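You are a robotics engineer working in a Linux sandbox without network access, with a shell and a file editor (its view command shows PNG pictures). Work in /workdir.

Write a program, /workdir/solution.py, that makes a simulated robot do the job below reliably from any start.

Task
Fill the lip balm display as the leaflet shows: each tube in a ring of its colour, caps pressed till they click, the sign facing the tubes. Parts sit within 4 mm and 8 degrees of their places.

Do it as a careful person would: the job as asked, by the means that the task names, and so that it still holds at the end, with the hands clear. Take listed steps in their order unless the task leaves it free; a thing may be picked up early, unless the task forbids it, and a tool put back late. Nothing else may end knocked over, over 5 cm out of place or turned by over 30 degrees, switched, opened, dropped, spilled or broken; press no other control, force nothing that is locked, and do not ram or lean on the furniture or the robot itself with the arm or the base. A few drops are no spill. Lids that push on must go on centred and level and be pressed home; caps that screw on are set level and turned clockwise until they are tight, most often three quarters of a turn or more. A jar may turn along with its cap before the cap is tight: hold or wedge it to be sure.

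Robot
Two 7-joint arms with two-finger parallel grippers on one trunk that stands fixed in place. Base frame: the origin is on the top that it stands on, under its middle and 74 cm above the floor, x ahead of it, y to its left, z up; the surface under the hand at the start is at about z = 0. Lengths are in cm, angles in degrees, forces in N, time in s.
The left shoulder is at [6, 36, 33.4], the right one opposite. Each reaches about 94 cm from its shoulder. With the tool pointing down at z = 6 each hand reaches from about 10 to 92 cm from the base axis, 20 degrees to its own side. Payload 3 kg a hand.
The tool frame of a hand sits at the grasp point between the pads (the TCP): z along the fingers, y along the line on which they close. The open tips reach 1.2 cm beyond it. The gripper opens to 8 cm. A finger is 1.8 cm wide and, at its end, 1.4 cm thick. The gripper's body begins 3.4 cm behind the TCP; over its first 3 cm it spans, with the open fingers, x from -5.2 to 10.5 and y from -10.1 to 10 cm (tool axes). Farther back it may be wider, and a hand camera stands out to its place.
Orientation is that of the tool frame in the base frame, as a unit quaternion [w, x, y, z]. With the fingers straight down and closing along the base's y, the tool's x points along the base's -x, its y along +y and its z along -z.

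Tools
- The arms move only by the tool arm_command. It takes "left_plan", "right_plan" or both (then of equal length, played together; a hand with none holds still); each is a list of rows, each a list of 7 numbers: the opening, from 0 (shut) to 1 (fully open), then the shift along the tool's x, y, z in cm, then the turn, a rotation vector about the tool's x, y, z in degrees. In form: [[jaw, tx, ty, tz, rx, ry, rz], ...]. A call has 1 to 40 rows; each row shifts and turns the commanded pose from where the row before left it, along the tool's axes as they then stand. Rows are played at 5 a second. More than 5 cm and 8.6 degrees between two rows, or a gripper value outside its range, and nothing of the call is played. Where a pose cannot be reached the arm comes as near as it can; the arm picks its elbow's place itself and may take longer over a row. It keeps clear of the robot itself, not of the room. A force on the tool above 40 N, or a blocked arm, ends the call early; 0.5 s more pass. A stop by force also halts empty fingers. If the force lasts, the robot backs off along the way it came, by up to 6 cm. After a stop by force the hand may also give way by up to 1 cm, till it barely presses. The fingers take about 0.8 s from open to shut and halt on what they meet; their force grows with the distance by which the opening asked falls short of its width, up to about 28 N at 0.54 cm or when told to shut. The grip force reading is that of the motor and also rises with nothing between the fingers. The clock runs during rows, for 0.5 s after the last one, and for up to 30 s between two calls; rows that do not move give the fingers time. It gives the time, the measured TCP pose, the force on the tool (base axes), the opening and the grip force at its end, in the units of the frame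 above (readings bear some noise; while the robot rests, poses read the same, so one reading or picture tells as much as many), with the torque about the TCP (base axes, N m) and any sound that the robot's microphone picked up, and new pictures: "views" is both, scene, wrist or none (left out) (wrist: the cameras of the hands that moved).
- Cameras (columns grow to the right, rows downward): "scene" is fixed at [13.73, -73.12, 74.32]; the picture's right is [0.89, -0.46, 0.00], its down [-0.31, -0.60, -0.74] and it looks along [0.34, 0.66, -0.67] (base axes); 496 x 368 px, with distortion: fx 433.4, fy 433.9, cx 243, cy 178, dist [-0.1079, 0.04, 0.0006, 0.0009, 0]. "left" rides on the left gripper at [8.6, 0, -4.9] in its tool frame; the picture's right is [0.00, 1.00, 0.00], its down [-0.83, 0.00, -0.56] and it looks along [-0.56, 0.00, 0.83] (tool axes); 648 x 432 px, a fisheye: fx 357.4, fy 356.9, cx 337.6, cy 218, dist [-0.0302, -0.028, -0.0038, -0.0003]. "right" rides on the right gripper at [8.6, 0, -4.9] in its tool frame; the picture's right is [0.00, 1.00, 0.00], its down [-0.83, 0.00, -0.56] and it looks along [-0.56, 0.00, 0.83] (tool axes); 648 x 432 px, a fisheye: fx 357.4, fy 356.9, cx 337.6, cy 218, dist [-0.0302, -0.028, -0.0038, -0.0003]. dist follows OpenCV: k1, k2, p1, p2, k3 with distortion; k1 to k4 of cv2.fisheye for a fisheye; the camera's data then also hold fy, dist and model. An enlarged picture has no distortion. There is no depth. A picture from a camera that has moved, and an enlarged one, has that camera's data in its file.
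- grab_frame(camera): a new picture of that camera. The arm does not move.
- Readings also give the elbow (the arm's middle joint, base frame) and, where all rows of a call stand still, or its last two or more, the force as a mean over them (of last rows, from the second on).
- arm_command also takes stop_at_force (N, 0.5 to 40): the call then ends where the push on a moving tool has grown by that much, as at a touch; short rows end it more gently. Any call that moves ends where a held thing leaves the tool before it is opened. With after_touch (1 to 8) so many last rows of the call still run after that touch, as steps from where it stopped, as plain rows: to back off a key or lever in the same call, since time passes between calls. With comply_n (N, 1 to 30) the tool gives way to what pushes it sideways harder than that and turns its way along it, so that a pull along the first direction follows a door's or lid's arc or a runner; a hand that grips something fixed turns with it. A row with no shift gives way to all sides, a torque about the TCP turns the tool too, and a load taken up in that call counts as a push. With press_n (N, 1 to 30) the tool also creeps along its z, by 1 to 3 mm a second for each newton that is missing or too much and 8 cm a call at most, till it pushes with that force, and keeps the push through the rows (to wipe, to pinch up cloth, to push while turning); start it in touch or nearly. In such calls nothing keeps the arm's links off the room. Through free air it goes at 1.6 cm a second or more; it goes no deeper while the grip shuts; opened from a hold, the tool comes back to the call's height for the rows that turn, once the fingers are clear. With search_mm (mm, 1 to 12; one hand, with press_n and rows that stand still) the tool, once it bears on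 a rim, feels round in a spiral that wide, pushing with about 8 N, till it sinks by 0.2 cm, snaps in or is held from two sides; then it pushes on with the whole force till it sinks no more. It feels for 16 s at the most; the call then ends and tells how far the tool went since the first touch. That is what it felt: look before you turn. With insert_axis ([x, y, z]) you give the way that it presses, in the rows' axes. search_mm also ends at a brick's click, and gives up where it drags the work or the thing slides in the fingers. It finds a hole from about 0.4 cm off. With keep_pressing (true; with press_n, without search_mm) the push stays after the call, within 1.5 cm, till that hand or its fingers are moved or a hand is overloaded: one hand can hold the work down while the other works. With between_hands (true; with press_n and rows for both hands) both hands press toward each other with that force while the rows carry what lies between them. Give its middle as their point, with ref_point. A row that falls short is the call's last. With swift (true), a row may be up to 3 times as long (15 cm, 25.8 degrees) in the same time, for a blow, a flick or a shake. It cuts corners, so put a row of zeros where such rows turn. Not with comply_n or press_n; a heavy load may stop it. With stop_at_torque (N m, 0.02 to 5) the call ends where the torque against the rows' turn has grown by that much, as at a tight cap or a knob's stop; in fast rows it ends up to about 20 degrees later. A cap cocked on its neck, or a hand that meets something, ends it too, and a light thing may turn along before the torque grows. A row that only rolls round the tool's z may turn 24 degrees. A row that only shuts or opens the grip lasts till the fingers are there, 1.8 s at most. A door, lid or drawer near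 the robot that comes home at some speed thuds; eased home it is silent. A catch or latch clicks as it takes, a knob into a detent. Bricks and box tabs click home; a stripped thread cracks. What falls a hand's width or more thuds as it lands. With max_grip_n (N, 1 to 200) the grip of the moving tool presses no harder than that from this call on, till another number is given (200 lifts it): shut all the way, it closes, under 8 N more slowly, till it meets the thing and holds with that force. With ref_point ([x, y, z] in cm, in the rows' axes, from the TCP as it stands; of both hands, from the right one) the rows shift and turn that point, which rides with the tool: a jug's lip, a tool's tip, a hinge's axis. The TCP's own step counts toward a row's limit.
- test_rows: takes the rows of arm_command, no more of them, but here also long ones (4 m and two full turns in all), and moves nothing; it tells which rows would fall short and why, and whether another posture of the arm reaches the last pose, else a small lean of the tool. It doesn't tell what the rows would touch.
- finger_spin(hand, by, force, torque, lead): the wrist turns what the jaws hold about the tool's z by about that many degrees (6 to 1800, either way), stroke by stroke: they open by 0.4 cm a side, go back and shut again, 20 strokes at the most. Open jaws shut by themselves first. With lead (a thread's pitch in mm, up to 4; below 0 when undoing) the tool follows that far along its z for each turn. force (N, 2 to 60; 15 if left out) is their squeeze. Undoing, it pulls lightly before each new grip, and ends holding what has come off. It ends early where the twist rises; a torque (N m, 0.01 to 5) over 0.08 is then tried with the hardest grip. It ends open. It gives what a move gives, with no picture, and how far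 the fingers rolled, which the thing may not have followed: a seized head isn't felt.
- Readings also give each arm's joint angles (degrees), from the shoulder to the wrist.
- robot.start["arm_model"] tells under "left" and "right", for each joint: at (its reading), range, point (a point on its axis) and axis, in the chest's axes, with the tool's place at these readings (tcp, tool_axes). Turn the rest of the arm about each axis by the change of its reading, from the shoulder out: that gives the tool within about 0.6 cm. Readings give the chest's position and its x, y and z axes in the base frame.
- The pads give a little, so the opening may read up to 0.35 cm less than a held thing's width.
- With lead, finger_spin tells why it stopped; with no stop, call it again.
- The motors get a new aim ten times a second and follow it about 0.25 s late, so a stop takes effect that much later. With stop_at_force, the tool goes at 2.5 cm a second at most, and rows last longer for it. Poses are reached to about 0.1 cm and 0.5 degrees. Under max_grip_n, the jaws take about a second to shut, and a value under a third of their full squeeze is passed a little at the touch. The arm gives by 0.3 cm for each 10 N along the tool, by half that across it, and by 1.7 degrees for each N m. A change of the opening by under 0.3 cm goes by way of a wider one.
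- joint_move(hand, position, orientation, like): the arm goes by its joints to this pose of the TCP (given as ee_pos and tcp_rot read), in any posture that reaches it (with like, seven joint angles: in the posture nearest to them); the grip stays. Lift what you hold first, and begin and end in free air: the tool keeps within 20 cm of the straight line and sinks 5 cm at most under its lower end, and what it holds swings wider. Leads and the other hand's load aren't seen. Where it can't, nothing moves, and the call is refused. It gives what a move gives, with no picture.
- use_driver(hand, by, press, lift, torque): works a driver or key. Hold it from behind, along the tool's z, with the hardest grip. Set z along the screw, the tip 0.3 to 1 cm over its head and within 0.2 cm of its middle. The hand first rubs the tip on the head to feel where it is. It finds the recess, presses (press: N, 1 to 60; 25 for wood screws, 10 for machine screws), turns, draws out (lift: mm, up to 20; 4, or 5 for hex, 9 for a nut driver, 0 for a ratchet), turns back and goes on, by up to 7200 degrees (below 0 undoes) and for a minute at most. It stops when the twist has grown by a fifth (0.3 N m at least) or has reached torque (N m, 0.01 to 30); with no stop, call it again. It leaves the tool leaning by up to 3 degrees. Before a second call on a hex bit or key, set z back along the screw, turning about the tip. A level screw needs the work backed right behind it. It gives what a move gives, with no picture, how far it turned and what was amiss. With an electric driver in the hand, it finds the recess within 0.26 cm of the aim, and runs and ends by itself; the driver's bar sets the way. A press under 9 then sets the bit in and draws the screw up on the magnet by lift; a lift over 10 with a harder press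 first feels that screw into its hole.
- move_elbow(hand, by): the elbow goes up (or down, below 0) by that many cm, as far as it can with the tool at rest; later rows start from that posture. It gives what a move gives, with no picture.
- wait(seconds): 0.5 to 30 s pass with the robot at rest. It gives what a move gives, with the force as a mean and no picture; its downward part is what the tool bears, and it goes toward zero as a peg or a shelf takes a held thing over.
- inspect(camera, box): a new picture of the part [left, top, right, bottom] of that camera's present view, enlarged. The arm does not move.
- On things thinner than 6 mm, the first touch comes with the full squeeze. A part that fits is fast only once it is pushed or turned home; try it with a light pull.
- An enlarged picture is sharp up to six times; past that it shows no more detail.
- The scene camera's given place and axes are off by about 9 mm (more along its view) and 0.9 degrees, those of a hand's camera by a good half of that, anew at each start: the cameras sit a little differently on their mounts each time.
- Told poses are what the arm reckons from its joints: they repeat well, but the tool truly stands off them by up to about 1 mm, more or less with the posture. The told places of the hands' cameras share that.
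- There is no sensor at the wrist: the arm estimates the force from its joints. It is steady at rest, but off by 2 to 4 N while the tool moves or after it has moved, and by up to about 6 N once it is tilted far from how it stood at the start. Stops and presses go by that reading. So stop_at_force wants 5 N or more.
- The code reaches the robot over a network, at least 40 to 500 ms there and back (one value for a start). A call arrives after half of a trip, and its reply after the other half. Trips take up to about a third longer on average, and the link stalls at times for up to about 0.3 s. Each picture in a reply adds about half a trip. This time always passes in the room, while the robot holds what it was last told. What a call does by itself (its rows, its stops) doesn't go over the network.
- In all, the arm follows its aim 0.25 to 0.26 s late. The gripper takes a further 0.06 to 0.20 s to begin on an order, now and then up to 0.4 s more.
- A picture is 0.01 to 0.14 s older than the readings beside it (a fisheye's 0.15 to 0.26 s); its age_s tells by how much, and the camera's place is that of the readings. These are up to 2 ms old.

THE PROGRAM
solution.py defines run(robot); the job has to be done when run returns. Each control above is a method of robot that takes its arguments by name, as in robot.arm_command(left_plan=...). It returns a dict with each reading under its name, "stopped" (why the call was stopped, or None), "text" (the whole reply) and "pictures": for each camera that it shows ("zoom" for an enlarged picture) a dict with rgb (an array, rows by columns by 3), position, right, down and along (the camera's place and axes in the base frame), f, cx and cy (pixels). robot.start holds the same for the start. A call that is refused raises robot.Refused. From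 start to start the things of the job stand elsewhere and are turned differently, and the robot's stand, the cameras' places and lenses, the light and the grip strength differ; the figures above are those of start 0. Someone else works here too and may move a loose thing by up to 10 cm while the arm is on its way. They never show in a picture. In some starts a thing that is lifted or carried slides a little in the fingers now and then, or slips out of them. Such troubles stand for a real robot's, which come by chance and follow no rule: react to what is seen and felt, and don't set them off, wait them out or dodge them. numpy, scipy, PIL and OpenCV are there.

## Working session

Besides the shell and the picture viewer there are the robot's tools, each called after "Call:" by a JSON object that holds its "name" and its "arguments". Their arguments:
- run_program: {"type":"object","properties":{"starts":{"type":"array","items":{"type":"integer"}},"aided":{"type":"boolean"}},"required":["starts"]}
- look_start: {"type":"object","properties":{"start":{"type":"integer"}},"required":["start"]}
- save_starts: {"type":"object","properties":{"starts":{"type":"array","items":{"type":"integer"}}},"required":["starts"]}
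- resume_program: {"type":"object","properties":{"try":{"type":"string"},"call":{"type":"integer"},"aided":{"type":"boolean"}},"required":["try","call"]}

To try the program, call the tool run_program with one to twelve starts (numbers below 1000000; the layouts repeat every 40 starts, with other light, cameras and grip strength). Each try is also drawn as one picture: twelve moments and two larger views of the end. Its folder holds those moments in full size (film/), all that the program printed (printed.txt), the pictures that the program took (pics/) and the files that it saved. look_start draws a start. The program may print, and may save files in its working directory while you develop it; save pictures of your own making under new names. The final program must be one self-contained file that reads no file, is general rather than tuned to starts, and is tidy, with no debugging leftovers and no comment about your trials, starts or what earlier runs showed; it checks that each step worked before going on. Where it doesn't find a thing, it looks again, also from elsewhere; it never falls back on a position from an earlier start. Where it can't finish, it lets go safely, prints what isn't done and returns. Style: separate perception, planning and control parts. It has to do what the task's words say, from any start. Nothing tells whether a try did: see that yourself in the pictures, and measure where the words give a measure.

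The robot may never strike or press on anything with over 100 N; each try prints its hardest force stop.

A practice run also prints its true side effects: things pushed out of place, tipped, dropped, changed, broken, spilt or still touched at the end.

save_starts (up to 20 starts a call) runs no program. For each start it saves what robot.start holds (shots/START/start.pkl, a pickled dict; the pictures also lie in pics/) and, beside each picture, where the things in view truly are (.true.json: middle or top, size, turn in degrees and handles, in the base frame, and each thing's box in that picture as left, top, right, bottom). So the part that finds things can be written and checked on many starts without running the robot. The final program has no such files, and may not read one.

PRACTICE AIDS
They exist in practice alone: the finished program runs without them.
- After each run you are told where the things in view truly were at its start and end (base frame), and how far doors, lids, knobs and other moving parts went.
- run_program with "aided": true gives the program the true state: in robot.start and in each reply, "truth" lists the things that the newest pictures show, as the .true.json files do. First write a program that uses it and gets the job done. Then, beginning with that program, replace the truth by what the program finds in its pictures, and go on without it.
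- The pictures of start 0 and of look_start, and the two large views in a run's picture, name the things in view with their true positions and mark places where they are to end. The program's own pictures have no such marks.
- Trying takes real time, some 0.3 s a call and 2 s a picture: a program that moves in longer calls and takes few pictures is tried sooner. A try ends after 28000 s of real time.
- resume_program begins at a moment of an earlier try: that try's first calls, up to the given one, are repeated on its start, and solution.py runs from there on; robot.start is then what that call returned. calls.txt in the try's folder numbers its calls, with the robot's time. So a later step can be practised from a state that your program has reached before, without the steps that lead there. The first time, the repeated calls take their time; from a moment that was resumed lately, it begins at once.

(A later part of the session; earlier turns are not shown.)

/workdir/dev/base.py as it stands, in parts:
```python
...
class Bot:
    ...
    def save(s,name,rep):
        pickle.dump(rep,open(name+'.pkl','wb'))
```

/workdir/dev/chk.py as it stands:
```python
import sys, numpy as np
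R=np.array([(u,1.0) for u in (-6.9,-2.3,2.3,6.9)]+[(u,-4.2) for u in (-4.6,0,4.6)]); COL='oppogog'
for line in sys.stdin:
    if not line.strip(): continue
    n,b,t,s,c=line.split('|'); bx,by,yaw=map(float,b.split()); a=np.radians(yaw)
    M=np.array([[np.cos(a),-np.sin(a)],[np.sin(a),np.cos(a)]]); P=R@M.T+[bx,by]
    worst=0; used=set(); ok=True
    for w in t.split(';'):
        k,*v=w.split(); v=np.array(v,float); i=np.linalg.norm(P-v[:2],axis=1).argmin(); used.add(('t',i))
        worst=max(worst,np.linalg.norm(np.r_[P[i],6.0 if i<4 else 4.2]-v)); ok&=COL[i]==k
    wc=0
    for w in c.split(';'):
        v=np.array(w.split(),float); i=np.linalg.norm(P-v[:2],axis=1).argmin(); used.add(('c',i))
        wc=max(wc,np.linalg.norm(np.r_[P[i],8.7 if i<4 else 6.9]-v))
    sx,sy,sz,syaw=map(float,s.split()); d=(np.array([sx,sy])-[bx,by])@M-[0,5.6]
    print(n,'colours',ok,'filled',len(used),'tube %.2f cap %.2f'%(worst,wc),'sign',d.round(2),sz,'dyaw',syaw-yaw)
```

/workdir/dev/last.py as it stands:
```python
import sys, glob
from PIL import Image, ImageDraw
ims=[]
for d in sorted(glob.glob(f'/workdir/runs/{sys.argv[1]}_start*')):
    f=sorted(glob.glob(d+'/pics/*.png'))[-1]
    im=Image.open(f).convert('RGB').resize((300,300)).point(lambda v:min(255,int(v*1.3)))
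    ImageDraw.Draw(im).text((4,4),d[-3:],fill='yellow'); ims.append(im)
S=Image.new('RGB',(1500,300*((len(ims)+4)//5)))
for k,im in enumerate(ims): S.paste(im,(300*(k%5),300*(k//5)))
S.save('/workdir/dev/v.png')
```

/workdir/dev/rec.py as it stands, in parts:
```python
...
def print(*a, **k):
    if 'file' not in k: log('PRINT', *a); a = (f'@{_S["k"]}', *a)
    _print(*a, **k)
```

```bash
cd /workdir/dev; export OMP_NUM_THREADS=1; python chk.py <<'E'
319|40.3 -11.5 178|o 33.3 -12.3 6.0;p 42.5 -12.5 6.0;p 38.0 -12.4 6.0;o 40.4 -7.2 4.2;g 35.9 -7.2 4.2;o 47.2 -12.6 6.0;g 45.1 -7.4 4.2|40.2 -17.1 9.0 179|40.4 -7.2 6.9;47.2 -12.6 8.7;42.5 -12.5 8.7;38.0 -12.4 8.7;33.3 -12.3 8.7;35.9 -7.2 6.9;45.1 -7.4 6.9
320|35.5 -5.5 -90|o 31.3 -5.4 4.2;p 36.5 -7.9 6.0;p 36.5 -3.2 6.0;o 36.5 -12.3 6.0;g 31.3 -0.9 4.2;o 36.5 1.5 6.0;g 31.3 -10.1 4.2|41.0 -5.4 9.0 -90|36.5 -3.2 8.7;36.5 -7.9 8.7;31.3 -0.9 6.9;31.3 -10.1 6.9;31.3 -5.4 6.9;36.5 -12.3 8.7;36.5 1.5 8.7
321|26.1 -8.8 -18|o 32.9 -10.0 6.0;p 24.2 -7.2 6.0;p 28.5 -8.5 6.0;o 19.8 -5.8 6.0;g 20.4 -11.5 4.2;o 24.8 -12.9 4.2;g 29.2 -14.3 4.2|27.7 -3.6 9.0 -18|20.4 -11.5 6.9;19.8 -5.8 8.7;32.9 -10.0 8.7;24.2 -7.2 8.7;24.8 -12.9 6.9;28.5 -8.5 8.7;29.2 -14.3 6.9
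322|30.0 -10.4 91|o 29.1 -17.3 6.0;p 29.0 -12.7 6.0;p 28.9 -8.2 6.0;o 28.9 -3.5 6.0;g 34.1 -5.7 4.2;o 34.2 -10.3 4.2;g 34.3 -14.9 4.2|24.5 -10.6 9.0 91|29.1 -17.3 8.7;29.0 -12.7 8.7;34.1 -5.7 6.9;34.2 -10.3 6.9;34.3 -14.9 6.9;28.9 -8.2 8.7;28.9 -3.5 8.7
323|30.2 -7.5 79|o 27.9 -14.1 6.0;p 29.7 -5.1 6.0;p 28.8 -9.6 6.0;o 34.4 -8.4 4.2;g 35.2 -3.9 4.2;o 30.6 -0.5 6.0;g 33.4 -12.8 4.2|24.5 -6.5 9.0 79|34.4 -8.4 6.9;29.7 -5.1 8.7;27.9 -14.1 8.7;35.2 -3.9 6.9;28.8 -9.6 8.7;30.6 -0.5 8.7;33.4 -12.8 6.9
324|41.8 16.8 177|o 42.0 21.0 4.2;p 39.5 15.9 6.0;p 44.0 15.7 6.0;o 34.9 16.1 6.0;g 46.6 20.8 4.2;o 48.6 15.4 6.0;g 37.4 21.3 4.2|41.4 11.4 9.0 177|39.5 15.9 8.7;42.0 21.0 6.9;37.4 21.3 6.9;48.6 15.4 8.7;46.6 20.8 6.9;34.9 16.1 8.7;44.0 15.7 8.7
325|41.9 0.3 -65|o 39.9 7.0 6.0;p 43.8 -1.4 6.0;p 41.8 2.8 6.0;o 45.7 -5.6 6.0;g 36.1 2.8 4.2;o 38.1 -1.4 4.2;g 39.9 -5.7 4.2|46.8 2.4 9.0 -65|38.1 -1.4 6.9;41.8 2.8 8.7;36.1 2.8 6.9;39.9 -5.7 6.9;43.8 -1.4 8.7;39.9 7.0 8.7;45.7 -5.6 8.7
326|37.3 -5.8 90|o 36.3 1.1 6.0;p 36.3 -8.2 6.0;p 36.3 -3.5 6.0;o 41.5 -5.8 4.2;g 41.5 -1.1 4.2;o 36.4 -12.7 6.0;g 41.5 -10.4 4.2|31.9 -6.0 9.0 90|41.5 -10.4 6.9;36.4 -12.7 8.7;36.3 -8.2 8.7;36.3 -3.5 8.7;41.5 -1.1 6.9;36.3 1.1 8.7;41.5 -5.8 6.9
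327|34.8 -16.8 175|o 27.9 -17.2 6.0;p 37.1 -18.0 6.0;p 32.4 -17.6 6.0;o 35.2 -12.6 4.2;g 39.7 -13.0 4.2;o 41.6 -18.4 6.0;g 30.5 -12.3 4.2|34.3 -22.2 9.0 175|37.1 -18.0 8.7;35.2 -12.6 6.9;32.4 -17.6 8.7;27.9 -17.2 8.7;30.5 -12.3 6.9;41.6 -18.4 8.7;39.7 -13.0 6.9
328|29.3 -16.7 4|o 29.6 -20.8 4.2;p 26.9 -15.9 6.0;p 31.4 -15.5 6.0;o 36.0 -15.1 6.0;g 34.2 -20.6 4.2;o 22.3 -16.2 6.0;g 25.0 -21.1 4.2|28.9 -11.2 9.0 4|31.4 -15.5 8.7;25.0 -21.1 6.9;36.0 -15.1 8.7;26.9 -15.9 8.7;34.2 -20.6 6.9;22.3 -16.2 8.7;29.6 -20.8 6.9
E
python last.py 032
```

```text
319 colours True filled 14 tube 0.15 cap 0.15 sign [-0.1  0. ] 9.0 dyaw 1.0
320 colours True filled 14 tube 0.10 cap 0.10 sign [-0.1 -0.1] 9.0 dyaw 0.0
321 colours True filled 14 tube 0.13 cap 0.13 sign [-0.09 -0.16] 9.0 dyaw 0.0
322 colours True filled 14 tube 0.10 cap 0.10 sign [-0.1 -0.1] 9.0 dyaw 0.0
323 colours True filled 14 tube 0.13 cap 0.13 sign [-0.11  0.19] 9.0 dyaw 0.0
324 colours True filled 14 tube 0.08 cap 0.08 sign [ 0.12 -0.19] 9.0 dyaw 0.0
325 colours True filled 14 tube 0.15 cap 0.15 sign [ 0.17 -0.27] 9.0 dyaw 0.0
326 colours True filled 14 tube 0.10 cap 0.10 sign [-0.2 -0.2] 9.0 dyaw 0.0
327 colours True filled 14 tube 0.12 cap 0.12 sign [ 0.03 -0.18] 9.0 dyaw 0.0
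328 colours True filled 14 tube 0.17 cap 0.17 sign [-0.02 -0.09] 9.0 dyaw 0.0
```

View /workdir/dev/v.png

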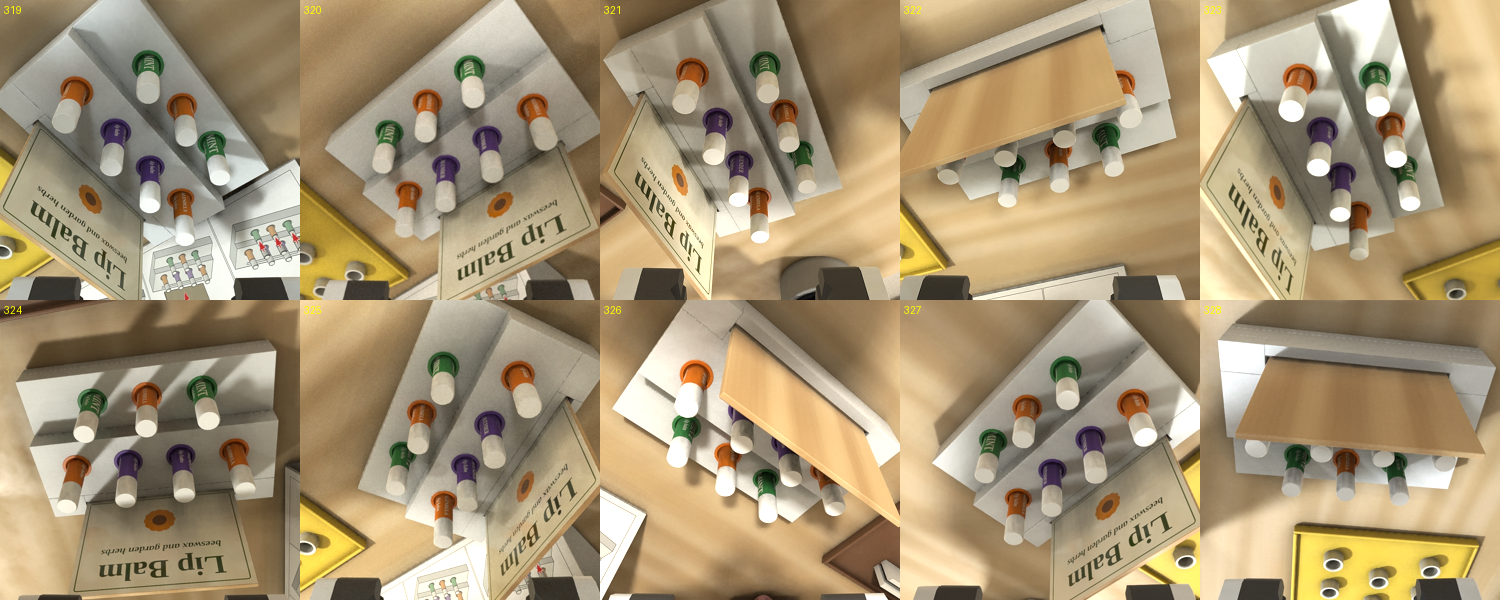

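```bash
cd /workdir/dev; grep -n "ROWS" src/*.py | head -4; python - <<'E'
from PIL import Image
import glob
fs=sorted(glob.glob('/workdir/runs/032_start326/pics/*.png'))[:16]
print(fs[:16])
S=Image.new('RGB',(1620,864))
for k,f in enumerate(fs[3:15]): S.paste(Image.open(f).convert('RGB').resize((405,288)),(405*(k%4),288*(k//4)))
S.save('v2.png')
E
ls /workdir /workdir/runs | head -30
```

```text
src/1_geometry.py:21:ROWS = (range(0, 4), range(4, 7))
src/4_control.py:477:    STEPS = [(kind, ring) for row in ROWS for kind in ("tube", "cap") for ring in row] + [("sign", None)]
['/workdir/runs/032_start326/pics/000_left.png', '/workdir/runs/032_start326/pics/000_right.png', '/workdir/runs/032_start326/pics/000_scene.png', '/workdir/runs/032_start326/pics/006_left.png', '/workdir/runs/032_start326/pics/009_left.png', '/workdir/runs/032_start326/pics/012_left.png', '/workdir/runs/032_start326/pics/014_left.png', '/workdir/runs/032_start326/pics/017_left.png', '/workdir/runs/032_start326/pics/019_left.png', '/workdir/runs/032_start326/pics/023_right.png', '/workdir/runs/032_start326/pics/026_right.png', '/workdir/runs/032_start326/pics/029_right.png', '/workdir/runs/032_start326/pics/031_right.png', '/workdir/runs/032_start326/pics/034_right.png', '/workdir/runs/032_start326/pics/036_right.png', '/workdir/runs/032_start326/pics/040_zoom.png']
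/workdir:
dev
pics
runs
shots
solution.py
start0

/workdir/runs:
003_start4
004_start0
005_start0
006_start0
007_start0
008_start0
010_start4
012_start40
014_start104
014_start105
014_start110
014_start117
014_start80
014_start82
014_start83
014_start84
014_start85
014_start93
014_start96
015_start121
015_start124
```

View /workdir/dev/v2.png

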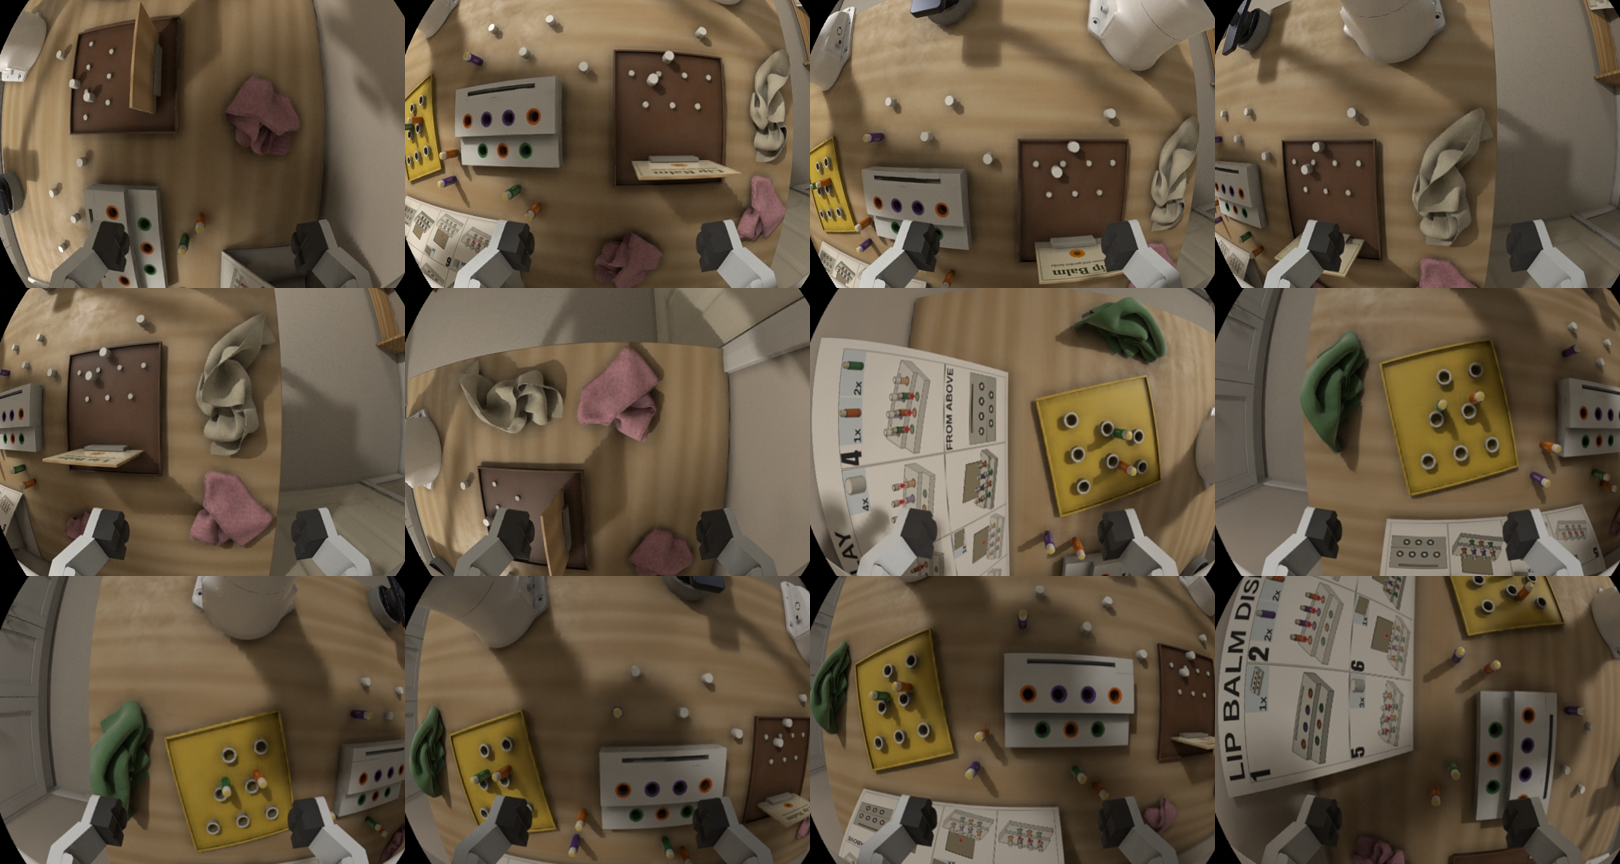

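Call:
{"name": "run_program", "arguments": {"starts": [329,330,331,332,333,334,335,336,337,338]}}

```text
start 329: the program ran to its end; ended at 1280 s after 648 calls; force stops 0; side effects: none; picture: runs/033_start329/film.png
truly, at the start (base frame, cm): display block middle [18.6, 3.0, 2.3], turned -119.0 degrees; orange lip balm middle [20.6, -34.5, 3.0], turned 136.0 degrees; purple lip balm middle [37.6, -8.8, 3.0], turned -159.0 degrees; purple lip balm middle [51.1, -2.8, 3.0], turned 39.0 degrees; orange lip balm middle [32.1, -45.3, 3.0], turned -159.0 degrees; green lip balm middle [45.0, -10.7, 3.0], turned 172.0 degrees; orange lip balm middle [51.7, -42.1, 3.0], turned -130.0 degrees; green lip balm middle [32.0, -35.0, 3.5], turned 115.0 degrees; lip balm sign middle [40.3, 27.5, 6.5], turned -90.0 degrees; lip balm cap middle [35.9, 40.3, 1.1], turned 166.0 degrees; lip balm cap middle [55.7, 12.8, 1.1], turned 10.0 degrees; lip balm cap middle [42.1, 4.6, 1.1], turned 49.0 degrees; lip balm cap middle [42.6, 12.8, 1.1], turned 40.0 degrees; lip balm cap middle [45.1, 23.5, 1.1], turned -146.0 degrees; lip balm cap middle [43.8, -6.9, 1.1], turned 64.0 degrees; lip balm cap middle [53.8, 18.7, 1.1], turned 158.0 degrees
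truly, at the end (base frame, cm): display block middle [18.6, 3.0, 2.3], turned -119.0 degrees; orange lip balm middle [14.9, 5.1, 4.2], turned 49.0 degrees; purple lip balm middle [20.6, 4.5, 6.0], turned -148.0 degrees; purple lip balm middle [18.3, 0.6, 6.0], turned 70.0 degrees; orange lip balm middle [16.1, -3.5, 6.0], turned -139.0 degrees; green lip balm middle [17.2, 9.2, 4.2], turned -116.0 degrees; orange lip balm middle [22.8, 8.5, 6.0], turned -59.0 degrees; green lip balm middle [12.7, 1.1, 4.2], turned 136.0 degrees; lip balm sign middle [23.4, 0.5, 9.0], turned -119.0 degrees; lip balm cap middle [14.9, 5.1, 6.9], turned -23.0 degrees; lip balm cap middle [20.6, 4.5, 8.7], turned 31.0 degrees; lip balm cap middle [16.1, -3.5, 8.7], turned -21.0 degrees; lip balm cap middle [18.3, 0.6, 8.7], turned -10.0 degrees; lip balm cap middle [12.7, 1.1, 6.9], turned 35.0 degrees; lip balm cap middle [17.2, 9.2, 6.9], turned -46.0 degrees; lip balm cap middle [22.8, 8.5, 8.7], turned -130.0 degrees
the orange tube slipped from the fingers
the white cap is no longer as it was seen
The display is filled.

start 330: the program ran to its end; ended at 3283 s after 1361 calls; force stops 0; side effects: display cap3 on the floor; picture: runs/033_start330/film.png
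truly, at the start (base frame, cm): display block middle [29.2, 11.0, 2.3], turned 5.0 degrees; orange lip balm middle [23.6, -5.4, 3.0], turned -102.0 degrees; purple lip balm middle [30.9, -32.3, 3.0], turned 97.0 degrees; purple lip balm middle [44.4, 9.2, 3.0], turned 158.0 degrees; orange lip balm middle [39.6, -5.3, 3.0], turned -146.0 degrees; green lip balm middle [26.2, -22.4, 3.5], turned -62.0 degrees; orange lip balm middle [39.6, -24.5, 3.5], turned 0.0 degrees; green lip balm middle [21.9, -25.5, 3.5], turned 75.0 degrees; lip balm sign middle [38.5, 38.5, 6.5], turned -90.0 degrees; lip balm cap middle [18.3, 24.6, 1.1], turned 83.0 degrees; lip balm cap middle [38.1, 21.6, 1.1], turned 5.0 degrees; lip balm cap middle [18.0, 36.2, 1.1], turned 80.0 degrees; lip balm cap middle [37.3, 25.1, 1.1], turned -92.0 degrees; lip balm cap middle [46.4, 28.3, 1.1], turned -51.0 degrees; lip balm cap middle [22.4, 54.8, 1.1], turned -41.0 degrees; lip balm cap middle [30.3, 45.0, 1.6], turned 146.0 degrees
truly, at the end (base frame, cm): display block middle [29.2, 11.0, 2.3], turned 5.0 degrees; orange lip balm middle [36.0, 12.7, 6.0], turned -66.0 degrees; purple lip balm middle [31.3, 12.3, 6.0], turned 153.0 degrees; purple lip balm middle [26.8, 11.8, 6.0], turned -166.0 degrees; orange lip balm middle [22.2, 11.4, 6.0], turned -120.0 degrees; green lip balm middle [25.0, 6.4, 4.2], turned -27.0 degrees; orange lip balm middle [29.5, 6.9, 4.2], turned 55.0 degrees; green lip balm middle [34.1, 7.3, 4.2], turned 100.0 degrees; lip balm sign middle [28.6, 16.4, 9.0], turned 5.0 degrees; lip balm cap middle [29.5, 6.9, 6.9], turned 78.0 degrees; lip balm cap middle [31.3, 12.3, 8.7], turned -100.0 degrees; lip balm cap middle [26.8, 11.8, 8.7], turned -66.0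 degrees; lip balm cap middle [22.2, 11.4, 8.7], turned -95.0 degrees; lip balm cap middle [36.0, 12.7, 8.7], turned -116.0 degrees; lip balm cap middle [25.0, 6.4, 6.9], turned -38.0 degrees; display leaflet middle [56.5, -15.0, 13.3], turned -93.0 degrees
the white cap slipped from the fingers
no white cap is in sight and in reach
no white cap is in sight and in reach
no white cap is in sight and in reach
no white cap is in sight and in reach
no white cap is in sight and in reach
no white cap is in sight and in reach
no white cap is in sight and in reach
no white cap is in sight and in reach
no white cap is in sight and in reach
no white cap is in sight and in reach
no white cap is in sight and in reach
no white cap is in sight and in reach
no white cap is in sight and in reach
the sign slipped from the fingers
the left arm was stopped in row 1 (left hand): the held thing left the tool; the commanded pose is now the measured one
no sign is in sight and in reach
Not done: the cap for ring 7

start 331: the program ran to its end; ended at 978 s after 499 calls; force stops 0; side effects: none; picture: runs/033_start331/film.png
truly, at the start (base frame, cm): display block middle [23.0, 10.0, 2.3], turned -68.0 degrees; orange lip balm middle [48.8, -2.6, 3.0], turned -6.0 degrees; purple lip balm middle [50.7, 6.9, 3.0], turned -80.0 degrees; purple lip balm middle [23.7, -31.0, 3.0], turned 70.0 degrees; orange lip balm middle [50.6, -32.2, 3.0], turned -119.0 degrees; green lip balm middle [51.5, -14.3, 3.0], turned -115.0 degrees; orange lip balm middle [39.3, 7.9, 3.0], turned -74.0 degrees; green lip balm middle [23.6, -27.0, 3.0], turned -79.0 degrees; lip balm sign middle [41.4, 38.0, 6.5], turned -87.0 degrees; lip balm cap middle [49.4, 39.4, 1.1], turned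 60.0 degrees; lip balm cap middle [32.2, 50.9, 1.1], turned -104.0 degrees; lip balm cap middle [52.2, 31.1, 1.1], turned -108.0 degrees; lip balm cap middle [42.0, 13.5, 1.1], turned -105.0 degrees; lip balm cap middle [38.1, 24.1, 1.1], turned -101.0 degrees; lip balm cap middle [37.4, 33.9, 1.6], turned -166.0 degrees; lip balm cap middle [45.9, 14.2, 1.1], turned 136.0 degrees
truly, at the end (base frame, cm): display block middle [23.0, 10.0, 2.3], turned -68.0 degrees; orange lip balm middle [26.4, 3.9, 6.0], turned 75.0 degrees; purple lip balm middle [23.0, 12.5, 6.0], turned 12.0 degrees; purple lip balm middle [24.8, 8.2, 6.0], turned -28.0 degrees; orange lip balm middle [19.0, 8.5, 4.2], turned 32.0 degrees; green lip balm middle [17.4, 12.7, 4.2], turned 66.0 degrees; orange lip balm middle [21.3, 16.8, 6.0], turned -52.0 degrees; green lip balm middle [20.7, 4.2, 4.2], turned -117.0 degrees; lip balm sign middle [27.9, 11.9, 9.0], turned -68.0 degrees; lip balm cap middle [19.0, 8.5, 6.9], turned 2.0 degrees; lip balm cap middle [17.4, 12.7, 6.9], turned 58.0 degrees; lip balm cap middle [26.4, 3.9, 8.7], turned 134.0 degrees; lip balm cap middle [23.0, 12.5, 8.7], turned -94.0 degrees; lip balm cap middle [24.8, 8.2, 8.7], turned -99.0 degrees; lip balm cap middle [20.7, 4.2, 6.9], turned 87.0 degrees; lip balm cap middle [21.3, 16.8, 8.7], turned -152.0 degrees
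the white cap is no longer as it was seen
The display is filled.

start 332: the program ran to its end; ended at 1170 s after 571 calls; force stops 0; side effects: none; picture: runs/033_start332/film.png
truly, at the start (base frame, cm): display block middle [30.5, -5.5, 2.3], turned -90.0 degrees; orange lip balm middle [18.9, -44.8, 3.5], turned 2.0 degrees; purple lip balm middle [32.9, -30.9, 3.5], turned 128.0 degrees; purple lip balm middle [30.3, -20.9, 3.0], turned 64.0 degrees; orange lip balm middle [35.9, -21.0, 3.0], turned 161.0 degrees; green lip balm middle [44.5, -0.1, 3.0], turned 19.0 degrees; orange lip balm middle [18.8, -11.6, 3.0], turned -68.0 degrees; green lip balm middle [22.6, -23.3, 3.0], turned 120.0 degrees; lip balm sign middle [38.5, 23.5, 6.5], turned -90.0 degrees; lip balm cap middle [16.1, 16.9, 1.1], turned 86.0 degrees; lip balm cap middle [29.0, 34.9, 1.1], turned 60.0 degrees; lip balm cap middle [19.5, 3.3, 1.1], turned 22.0 degrees; lip balm cap middle [39.1, 8.1, 1.1], turned 45.0 degrees; lip balm cap middle [34.3, 17.5, 1.6], turned -96.0 degrees; lip balm cap middle [17.4, 26.9, 1.1], turned -175.0 degrees; lip balm cap middle [45.6, 11.6, 1.1], turned 176.0 degrees
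truly, at the end (base frame, cm): display block middle [30.5, -5.5, 2.3], turned -90.0 degrees; orange lip balm middle [26.3, -5.5, 4.2], turned 22.0 degrees; purple lip balm middle [31.5, -7.8, 6.0], turned 141.0 degrees; purple lip balm middle [31.5, -3.2, 6.0], turned 74.0 degrees; orange lip balm middle [31.6, 1.4, 6.0], turned 172.0 degrees; green lip balm middle [26.3, -0.9, 4.2], turned -71.0 degrees; orange lip balm middle [31.5, -12.4, 6.0], turned -60.0 degrees; green lip balm middle [26.3, -10.1, 4.2], turned 41.0 degrees; lip balm sign middle [36.1, -5.5, 9.0], turned -90.0 degrees; lip balm cap middle [31.5, -12.4, 8.7], turned -64.0 degrees; lip balm cap middle [26.3, -10.1, 6.9], turned 137.0 degrees; lip balm cap middle [31.5, -3.2, 8.7], turned -18.0 degrees; lip balm cap middle [31.6, 1.4, 8.7], turned 66.0 degrees; lip balm cap middle [26.3, -0.9, 6.9], turned 26.0 degrees; lip balm cap middle [26.3, -5.5, 6.9], turned -135.0 degrees; lip balm cap middle [31.5, -7.8, 8.7], turned 156.0 degrees
the white cap slipped from the fingers
The display is filled.

start 333: the program ran to its end; ended at 848 s after 517 calls; force stops 0; side effects: none; picture: runs/033_start333/film.png
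truly, at the start (base frame, cm): display block middle [28.8, -4.4, 2.3], turned -1.0 degrees; orange lip balm middle [22.8, -25.5, 3.5], turned 116.0 degrees; purple lip balm middle [29.6, -32.0, 3.5], turned -164.0 degrees; purple lip balm middle [43.3, -6.1, 3.0], turned -51.0 degrees; orange lip balm middle [17.2, -18.3, 3.0], turned 92.0 degrees; green lip balm middle [42.9, -12.0, 3.0], turned 85.0 degrees; orange lip balm middle [23.2, -21.6, 3.5], turned -158.0 degrees; green lip balm middle [13.5, -15.5, 3.0], turned 152.0 degrees; lip balm sign middle [38.5, 35.3, 6.5], turned -86.0 degrees; lip balm cap middle [20.1, 7.6, 1.1], turned 28.0 degrees; lip balm cap middle [34.3, 21.4, 1.1], turned -52.0 degrees; lip balm cap middle [34.2, 42.6, 1.6], turned -172.0 degrees; lip balm cap middle [30.1, 16.6, 1.1], turned 152.0 degrees; lip balm cap middle [16.0, 31.3, 1.1], turned -19.0 degrees; lip balm cap middle [34.9, 34.9, 1.6], turned -127.0 degrees; lip balm cap middle [45.4, 17.0, 1.1], turned 127.0 degrees
truly, at the end (base frame, cm): display block middle [28.8, -4.4, 2.3], turned -1.0 degrees; orange lip balm middle [28.7, -8.5, 4.2], turned 147.0 degrees; purple lip balm middle [31.1, -3.4, 6.0], turned 175.0 degrees; purple lip balm middle [26.5, -3.4, 6.0], turned -171.0 degrees; orange lip balm middle [35.7, -3.5, 6.0], turned 142.0 degrees; green lip balm middle [24.1, -8.5, 4.2], turned 24.0 degrees; orange lip balm middle [21.9, -3.3, 6.0], turned -149.0 degrees; green lip balm middle [33.3, -8.6, 4.2], turned 91.0 degrees; lip balm sign middle [29.0, 1.0, 9.0], turned -1.0 degrees; lip balm cap middle [26.5, -3.4, 8.7], turned 77.0 degrees; lip balm cap middle [35.7, -3.5, 8.7], turned -33.0 degrees; lip balm cap middle [24.1, -8.5, 6.9],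 turned 177.0 degrees; lip balm cap middle [31.1, -3.4, 8.7], turned 170.0 degrees; lip balm cap middle [33.3, -8.6, 6.9], turned -45.0 degrees; lip balm cap middle [28.7, -8.5, 6.9], turned -28.0 degrees; lip balm cap middle [21.9, -3.3, 8.7], turned -174.0 degrees
the left arm fell short
The display is filled.

start 334: the program ran to its end; ended at 808 s after 496 calls; force stops 0; side effects: none; picture: runs/033_start334/film.png
truly, at the start (base frame, cm): display block middle [20.3, 4.1, 2.3], turned 72.0 degrees; orange lip balm middle [43.7, -41.3, 3.0], turned -138.0 degrees; purple lip balm middle [16.5, -11.4, 3.0], turned -127.0 degrees; purple lip balm middle [37.6, -2.9, 3.0], turned -62.0 degrees; orange lip balm middle [28.1, -12.3, 3.0], turned -9.0 degrees; green lip balm middle [38.1, -46.6, 3.0], turned 30.0 degrees; orange lip balm middle [20.6, -25.3, 3.0], turned -45.0 degrees; green lip balm middle [37.3, -20.2, 3.5], turned -51.0 degrees; lip balm sign middle [43.5, 28.5, 6.5], turned -90.0 degrees; lip balm cap middle [54.9, 9.4, 1.1], turned 146.0 degrees; lip balm cap middle [54.0, 24.1, 1.1], turned -136.0 degrees; lip balm cap middle [35.3, 5.0, 1.1], turned -35.0 degrees; lip balm cap middle [20.7, 25.4, 1.1], turned 9.0 degrees; lip balm cap middle [22.4, 20.2, 1.1], turned 72.0 degrees; lip balm cap middle [52.1, 16.4, 1.1], turned 54.0 degrees; lip balm cap middle [40.8, 16.3, 1.1], turned 165.0 degrees
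truly, at the end (base frame, cm): display block middle [20.3, 4.1, 2.3], turned 72.0 degrees; orange lip balm middle [21.5, 10.9, 6.0], turned -95.0 degrees; purple lip balm middle [20.1, 6.6, 6.0], turned -145.0 degrees; purple lip balm middle [18.7, 2.2, 6.0], turned -90.0 degrees; orange lip balm middle [17.2, -2.2, 6.0], turned -50.0 degrees; green lip balm middle [25.7, 7.2, 4.2], turned 155.0 degrees; orange lip balm middle [24.3, 2.8, 4.2], turned -123.0 degrees; green lip balm middle [22.8, -1.6, 4.2], turned 41.0 degrees; lip balm sign middle [15.1, 5.7, 9.0], turned 72.0 degrees; lip balm cap middle [20.1, 6.6, 8.7], turned 169.0 degrees; lip balm cap middle [21.5, 10.9, 8.7], turned -164.0 degrees; lip balm cap middle [18.7, 2.2, 8.7], turned -73.0 degrees; lip balm cap middle [24.3, 2.8, 6.9], turned 51.0 degrees; lip balm cap middle [25.7, 7.2, 6.9], turned 118.0 degrees; lip balm cap middle [17.2, -2.2, 8.7], turned -6.0 degrees; lip balm cap middle [22.8, -1.6, 6.9], turned -163.0 degrees
the white cap is no longer as it was seen
The display is filled.

start 335: the program ran to its end; ended at 1064 s after 607 calls; force stops 0; side effects: none; picture: runs/033_start335/film.png
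truly, at the start (base frame, cm): display block middle [25.7, -3.2, 2.3], turned -174.0 degrees; orange lip balm middle [33.0, -38.5, 3.5], turned 100.0 degrees; purple lip balm middle [39.6, 3.2, 3.0], turned 133.0 degrees; purple lip balm middle [42.2, -20.1, 3.0], turned 97.0 degrees; orange lip balm middle [40.6, -16.4, 3.0], turned -139.0 degrees; green lip balm middle [35.8, -29.8, 3.5], turned 99.0 degrees; orange lip balm middle [20.5, -26.1, 3.0], turned 165.0 degrees; green lip balm middle [50.0, -14.6, 3.0], turned 102.0 degrees; lip balm sign middle [43.5, 23.5, 6.5], turned -90.0 degrees; lip balm cap middle [52.0, 29.7, 1.1], turned -80.0 degrees; lip balm cap middle [36.2, 9.7, 1.1], turned 23.0 degrees; lip balm cap middle [22.0, 21.8, 1.1], turned 114.0 degrees; lip balm cap middle [39.0, 23.9, 1.6], turned 64.0 degrees; lip balm cap middle [21.4, 17.5, 1.1], turned 147.0 degrees; lip balm cap middle [43.8, 9.6, 1.1], turned 81.0 degrees; lip balm cap middle [26.2, 35.8, 1.1], turned -114.0 degrees
truly, at the end (base frame, cm): display block middle [25.7, -3.2, 2.3], turned -174.0 degrees; orange lip balm middle [25.3, 1.0, 4.2], turned -164.0 degrees; purple lip balm middle [28.1, -4.0, 6.0], turned 139.0 degrees; purple lip balm middle [23.5, -4.4, 6.0], turned 62.0 degrees; orange lip balm middle [32.7, -3.6, 6.0], turned -153.0 degrees; green lip balm middle [29.8, 1.4, 4.2], turned 164.0 degrees; orange lip balm middle [19.0, -4.9, 6.0], turned 91.0 degrees; green lip balm middle [20.7, 0.5, 4.2], turned 89.0 degrees; lip balm sign middle [26.2, -9.0, 9.0], turned -174.0 degrees; lip balm cap middle [28.1, -4.0, 8.7], turned -84.0 degrees; lip balm cap middle [23.5, -4.4, 8.7], turned -11.0 degrees; lip balm cap middle [29.8, 1.4, 6.9], turned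 70.0 degrees; lip balm cap middle [25.3, 1.0, 6.9], turned -100.0 degrees; lip balm cap middle [19.0, -4.9, 8.7], turned 165.0 degrees; lip balm cap middle [32.7, -3.6, 8.7], turned 46.0 degrees; lip balm cap middle [20.7, 0.5, 6.9], turned 102.0 degrees
the green tube slipped from the fingers
The display is filled.

start 336: the program ran to its end; ended at 877 s after 531 calls; force stops 0; side effects: none; picture: runs/033_start336/film.png
truly, at the start (base frame, cm): display block middle [37.5, 3.9, 2.3], turned 147.0 degrees; orange lip balm middle [51.6, -18.3, 3.0], turned 79.0 degrees; purple lip balm middle [18.4, -6.9, 3.0], turned 128.0 degrees; purple lip balm middle [29.1, -20.6, 3.5], turned 75.0 degrees; orange lip balm middle [22.5, -8.2, 3.0], turned -125.0 degrees; green lip balm middle [37.5, -10.9, 3.0], turned -153.0 degrees; orange lip balm middle [37.9, -36.7, 3.0], turned 115.0 degrees; green lip balm middle [39.7, -22.8, 3.5], turned 34.0 degrees; lip balm sign middle [41.3, 34.7, 6.5], turned -86.0 degrees; lip balm cap middle [33.8, 37.1, 1.6], turned -144.0 degrees; lip balm cap middle [27.6, 31.6, 1.6], turned 169.0 degrees; lip balm cap middle [20.3, 6.7, 1.1], turned -58.0 degrees; lip balm cap middle [36.1, 19.1, 1.1], turned 160.0 degrees; lip balm cap middle [24.9, 19.6, 1.1], turned 120.0 degrees; lip balm cap middle [54.4, 30.0, 1.1], turned 168.0 degrees; lip balm cap middle [50.2, 22.8, 1.1], turned 117.0 degrees
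truly, at the end (base frame, cm): display block middle [37.5, 3.9, 2.3], turned 147.0 degrees; orange lip balm middle [42.8, -0.7, 6.0], turned 147.0 degrees; purple lip balm middle [39.0, 1.8, 6.0], turned -129.0 degrees; purple lip balm middle [35.1, 4.4, 6.0], turned 127.0 degrees; orange lip balm middle [31.2, 6.8, 6.0], turned -87.0 degrees; green lip balm middle [43.7, 5.0, 4.2], turned -162.0 degrees; orange lip balm middle [39.8, 7.4, 4.2], turned 152.0 degrees; green lip balm middle [35.9, 10.0, 4.2], turned 22.0 degrees; lip balm sign middle [34.6, -0.6, 9.0], turned 147.0 degrees; lip balm cap middle [35.9, 10.0, 6.9], turned 154.0 degrees; lip balm cap middle [39.8, 7.4, 6.9], turned 127.0 degrees; lip balm cap middle [35.1, 4.4, 8.7], turned -100.0 degrees; lip balm cap middle [31.2, 6.8, 8.7], turned 157.0 degrees; lip balm cap middle [43.7, 5.0, 6.9], turned 68.0 degrees; lip balm cap middle [42.8, -0.7, 8.7], turned 116.0 degrees; lip balm cap middle [39.0, 1.8, 8.7], turned 44.0 degrees
the purple tube slipped from the fingers
The display is filled.

start 337: the program ran to its end; ended at 1097 s after 544 calls; force stops 0; side effects: none; picture: runs/033_start337/film.png
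truly, at the start (base frame, cm): display block middle [30.5, -5.6, 2.3], turned -89.0 degrees; orange lip balm middle [29.8, -21.6, 3.0], turned -81.0 degrees; purple lip balm middle [44.4, -18.2, 3.0], turned 36.0 degrees; purple lip balm middle [24.7, -19.4, 3.0], turned -88.0 degrees; orange lip balm middle [33.3, -22.0, 3.0], turned -32.0 degrees; green lip balm middle [21.3, -37.9, 3.5], turned 88.0 degrees; orange lip balm middle [44.9, -35.4, 3.0], turned 6.0 degrees; green lip balm middle [33.9, -47.2, 3.5], turned 30.0 degrees; lip balm sign middle [38.5, 23.5, 6.5], turned -90.0 degrees; lip balm cap middle [44.2, 11.2, 1.1], turned -132.0 degrees; lip balm cap middle [45.9, 17.1, 1.1], turned 55.0 degrees; lip balm cap middle [17.1, 32.6, 1.1], turned 44.0 degrees; lip balm cap middle [10.7, 5.1, 1.1], turned 150.0 degrees; lip balm cap middle [19.5, 5.5, 1.1], turned -4.0 degrees; lip balm cap middle [26.1, 29.6, 1.6], turned 68.0 degrees; lip balm cap middle [17.0, 13.3, 1.1], turned -63.0 degrees
truly, at the end (base frame, cm): display block middle [30.5, -5.6, 2.3], turned -89.0 degrees; orange lip balm middle [26.3, -5.6, 4.2], turned -132.0 degrees; purple lip balm middle [31.5, -3.2, 6.0], turned -35.0 degrees; purple lip balm middle [31.6, -7.8, 6.0], turned -116.0 degrees; orange lip balm middle [31.6, -12.4, 6.0], turned 20.0 degrees; green lip balm middle [26.4, -10.2, 4.2], turned 59.0 degrees; orange lip balm middle [31.4, 1.4, 6.0], turned 88.0 degrees; green lip balm middle [26.3, -1.0, 4.2], turned -139.0 degrees; lip balm sign middle [35.9, -5.4, 9.0], turned -89.0 degrees; lip balm cap middle [31.5, -3.2, 8.7], turned 148.0 degrees; lip balm cap middle [31.4, 1.4, 8.7], turned -3.0 degrees; lip balm cap middle [26.4, -10.2, 6.9], turned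 20.0 degrees; lip balm cap middle [26.3, -5.6, 6.9], turned -19.0 degrees; lip balm cap middle [31.6, -7.8, 8.7], turned -52.0 degrees; lip balm cap middle [26.3, -1.0, 6.9], turned 59.0 degrees; lip balm cap middle [31.6, -12.4, 8.7], turned -82.0 degrees
The display is filled.

start 338: the program ran to its end; ended at 795 s after 464 calls; force stops 0; side effects: none; picture: runs/033_start338/film.png
truly, at the start (base frame, cm): display block middle [35.5, -0.5, 2.3], turned -90.0 degrees; orange lip balm middle [31.6, -24.4, 3.5], turned 113.0 degrees; purple lip balm middle [26.0, -25.4, 3.5], turned -71.0 degrees; purple lip balm middle [50.0, -8.5, 3.0], turned 135.0 degrees; orange lip balm middle [45.5, -5.0, 3.0], turned 170.0 degrees; green lip balm middle [41.2, -15.7, 3.0], turned 178.0 degrees; orange lip balm middle [34.6, -40.9, 3.5], turned -124.0 degrees; green lip balm middle [38.7, -39.0, 3.5], turned 164.0 degrees; lip balm sign middle [43.5, 28.5, 6.5], turned -90.0 degrees; lip balm cap middle [49.8, 5.6, 1.1], turned -50.0 degrees; lip balm cap middle [22.1, 1.9, 1.1], turned -125.0 degrees; lip balm cap middle [39.3, 27.0, 1.6], turned 152.0 degrees; lip balm cap middle [24.4, -10.0, 1.1], turned -70.0 degrees; lip balm cap middle [23.8, 44.2, 1.1], turned 63.0 degrees; lip balm cap middle [22.1, 16.9, 1.1], turned -174.0 degrees; lip balm cap middle [12.8, -11.6, 1.1], turned -24.0 degrees
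truly, at the end (base frame, cm): display block middle [35.5, -0.5, 2.3], turned -90.0 degrees; orange lip balm middle [36.5, -7.3, 6.0], turned 123.0 degrees; purple lip balm middle [36.5, -2.8, 6.0], turned -52.0 degrees; purple lip balm middle [36.5, 1.8, 6.0], turned -144.0 degrees; orange lip balm middle [36.5, 6.4, 6.0], turned -100.0 degrees; green lip balm middle [31.3, 4.1, 4.2], turned -83.0 degrees; orange lip balm middle [31.3, -0.5, 4.2], turned 46.0 degrees; green lip balm middle [31.3, -5.1, 4.2], turned -57.0 degrees; lip balm sign middle [41.1, -0.4, 9.0], turned -90.0 degrees; lip balm cap middle [36.5, 6.4, 8.7], turned 30.0 degrees; lip balm cap middle [36.5, -2.8, 8.7], turned -145.0 degrees; lip balm cap middle [31.3, -5.1, 6.9], turned -28.0 degrees; lip balm cap middle [36.5, 1.8, 8.7], turned -20.0 degrees; lip balm cap middle [31.3, -0.5, 6.9], turned -127.0 degrees; lip balm cap middle [36.5, -7.3, 8.7], turned -163.0 degrees; lip balm cap middle [31.3, 4.1, 6.9], turned 55.0 degrees
The display is filled.
```

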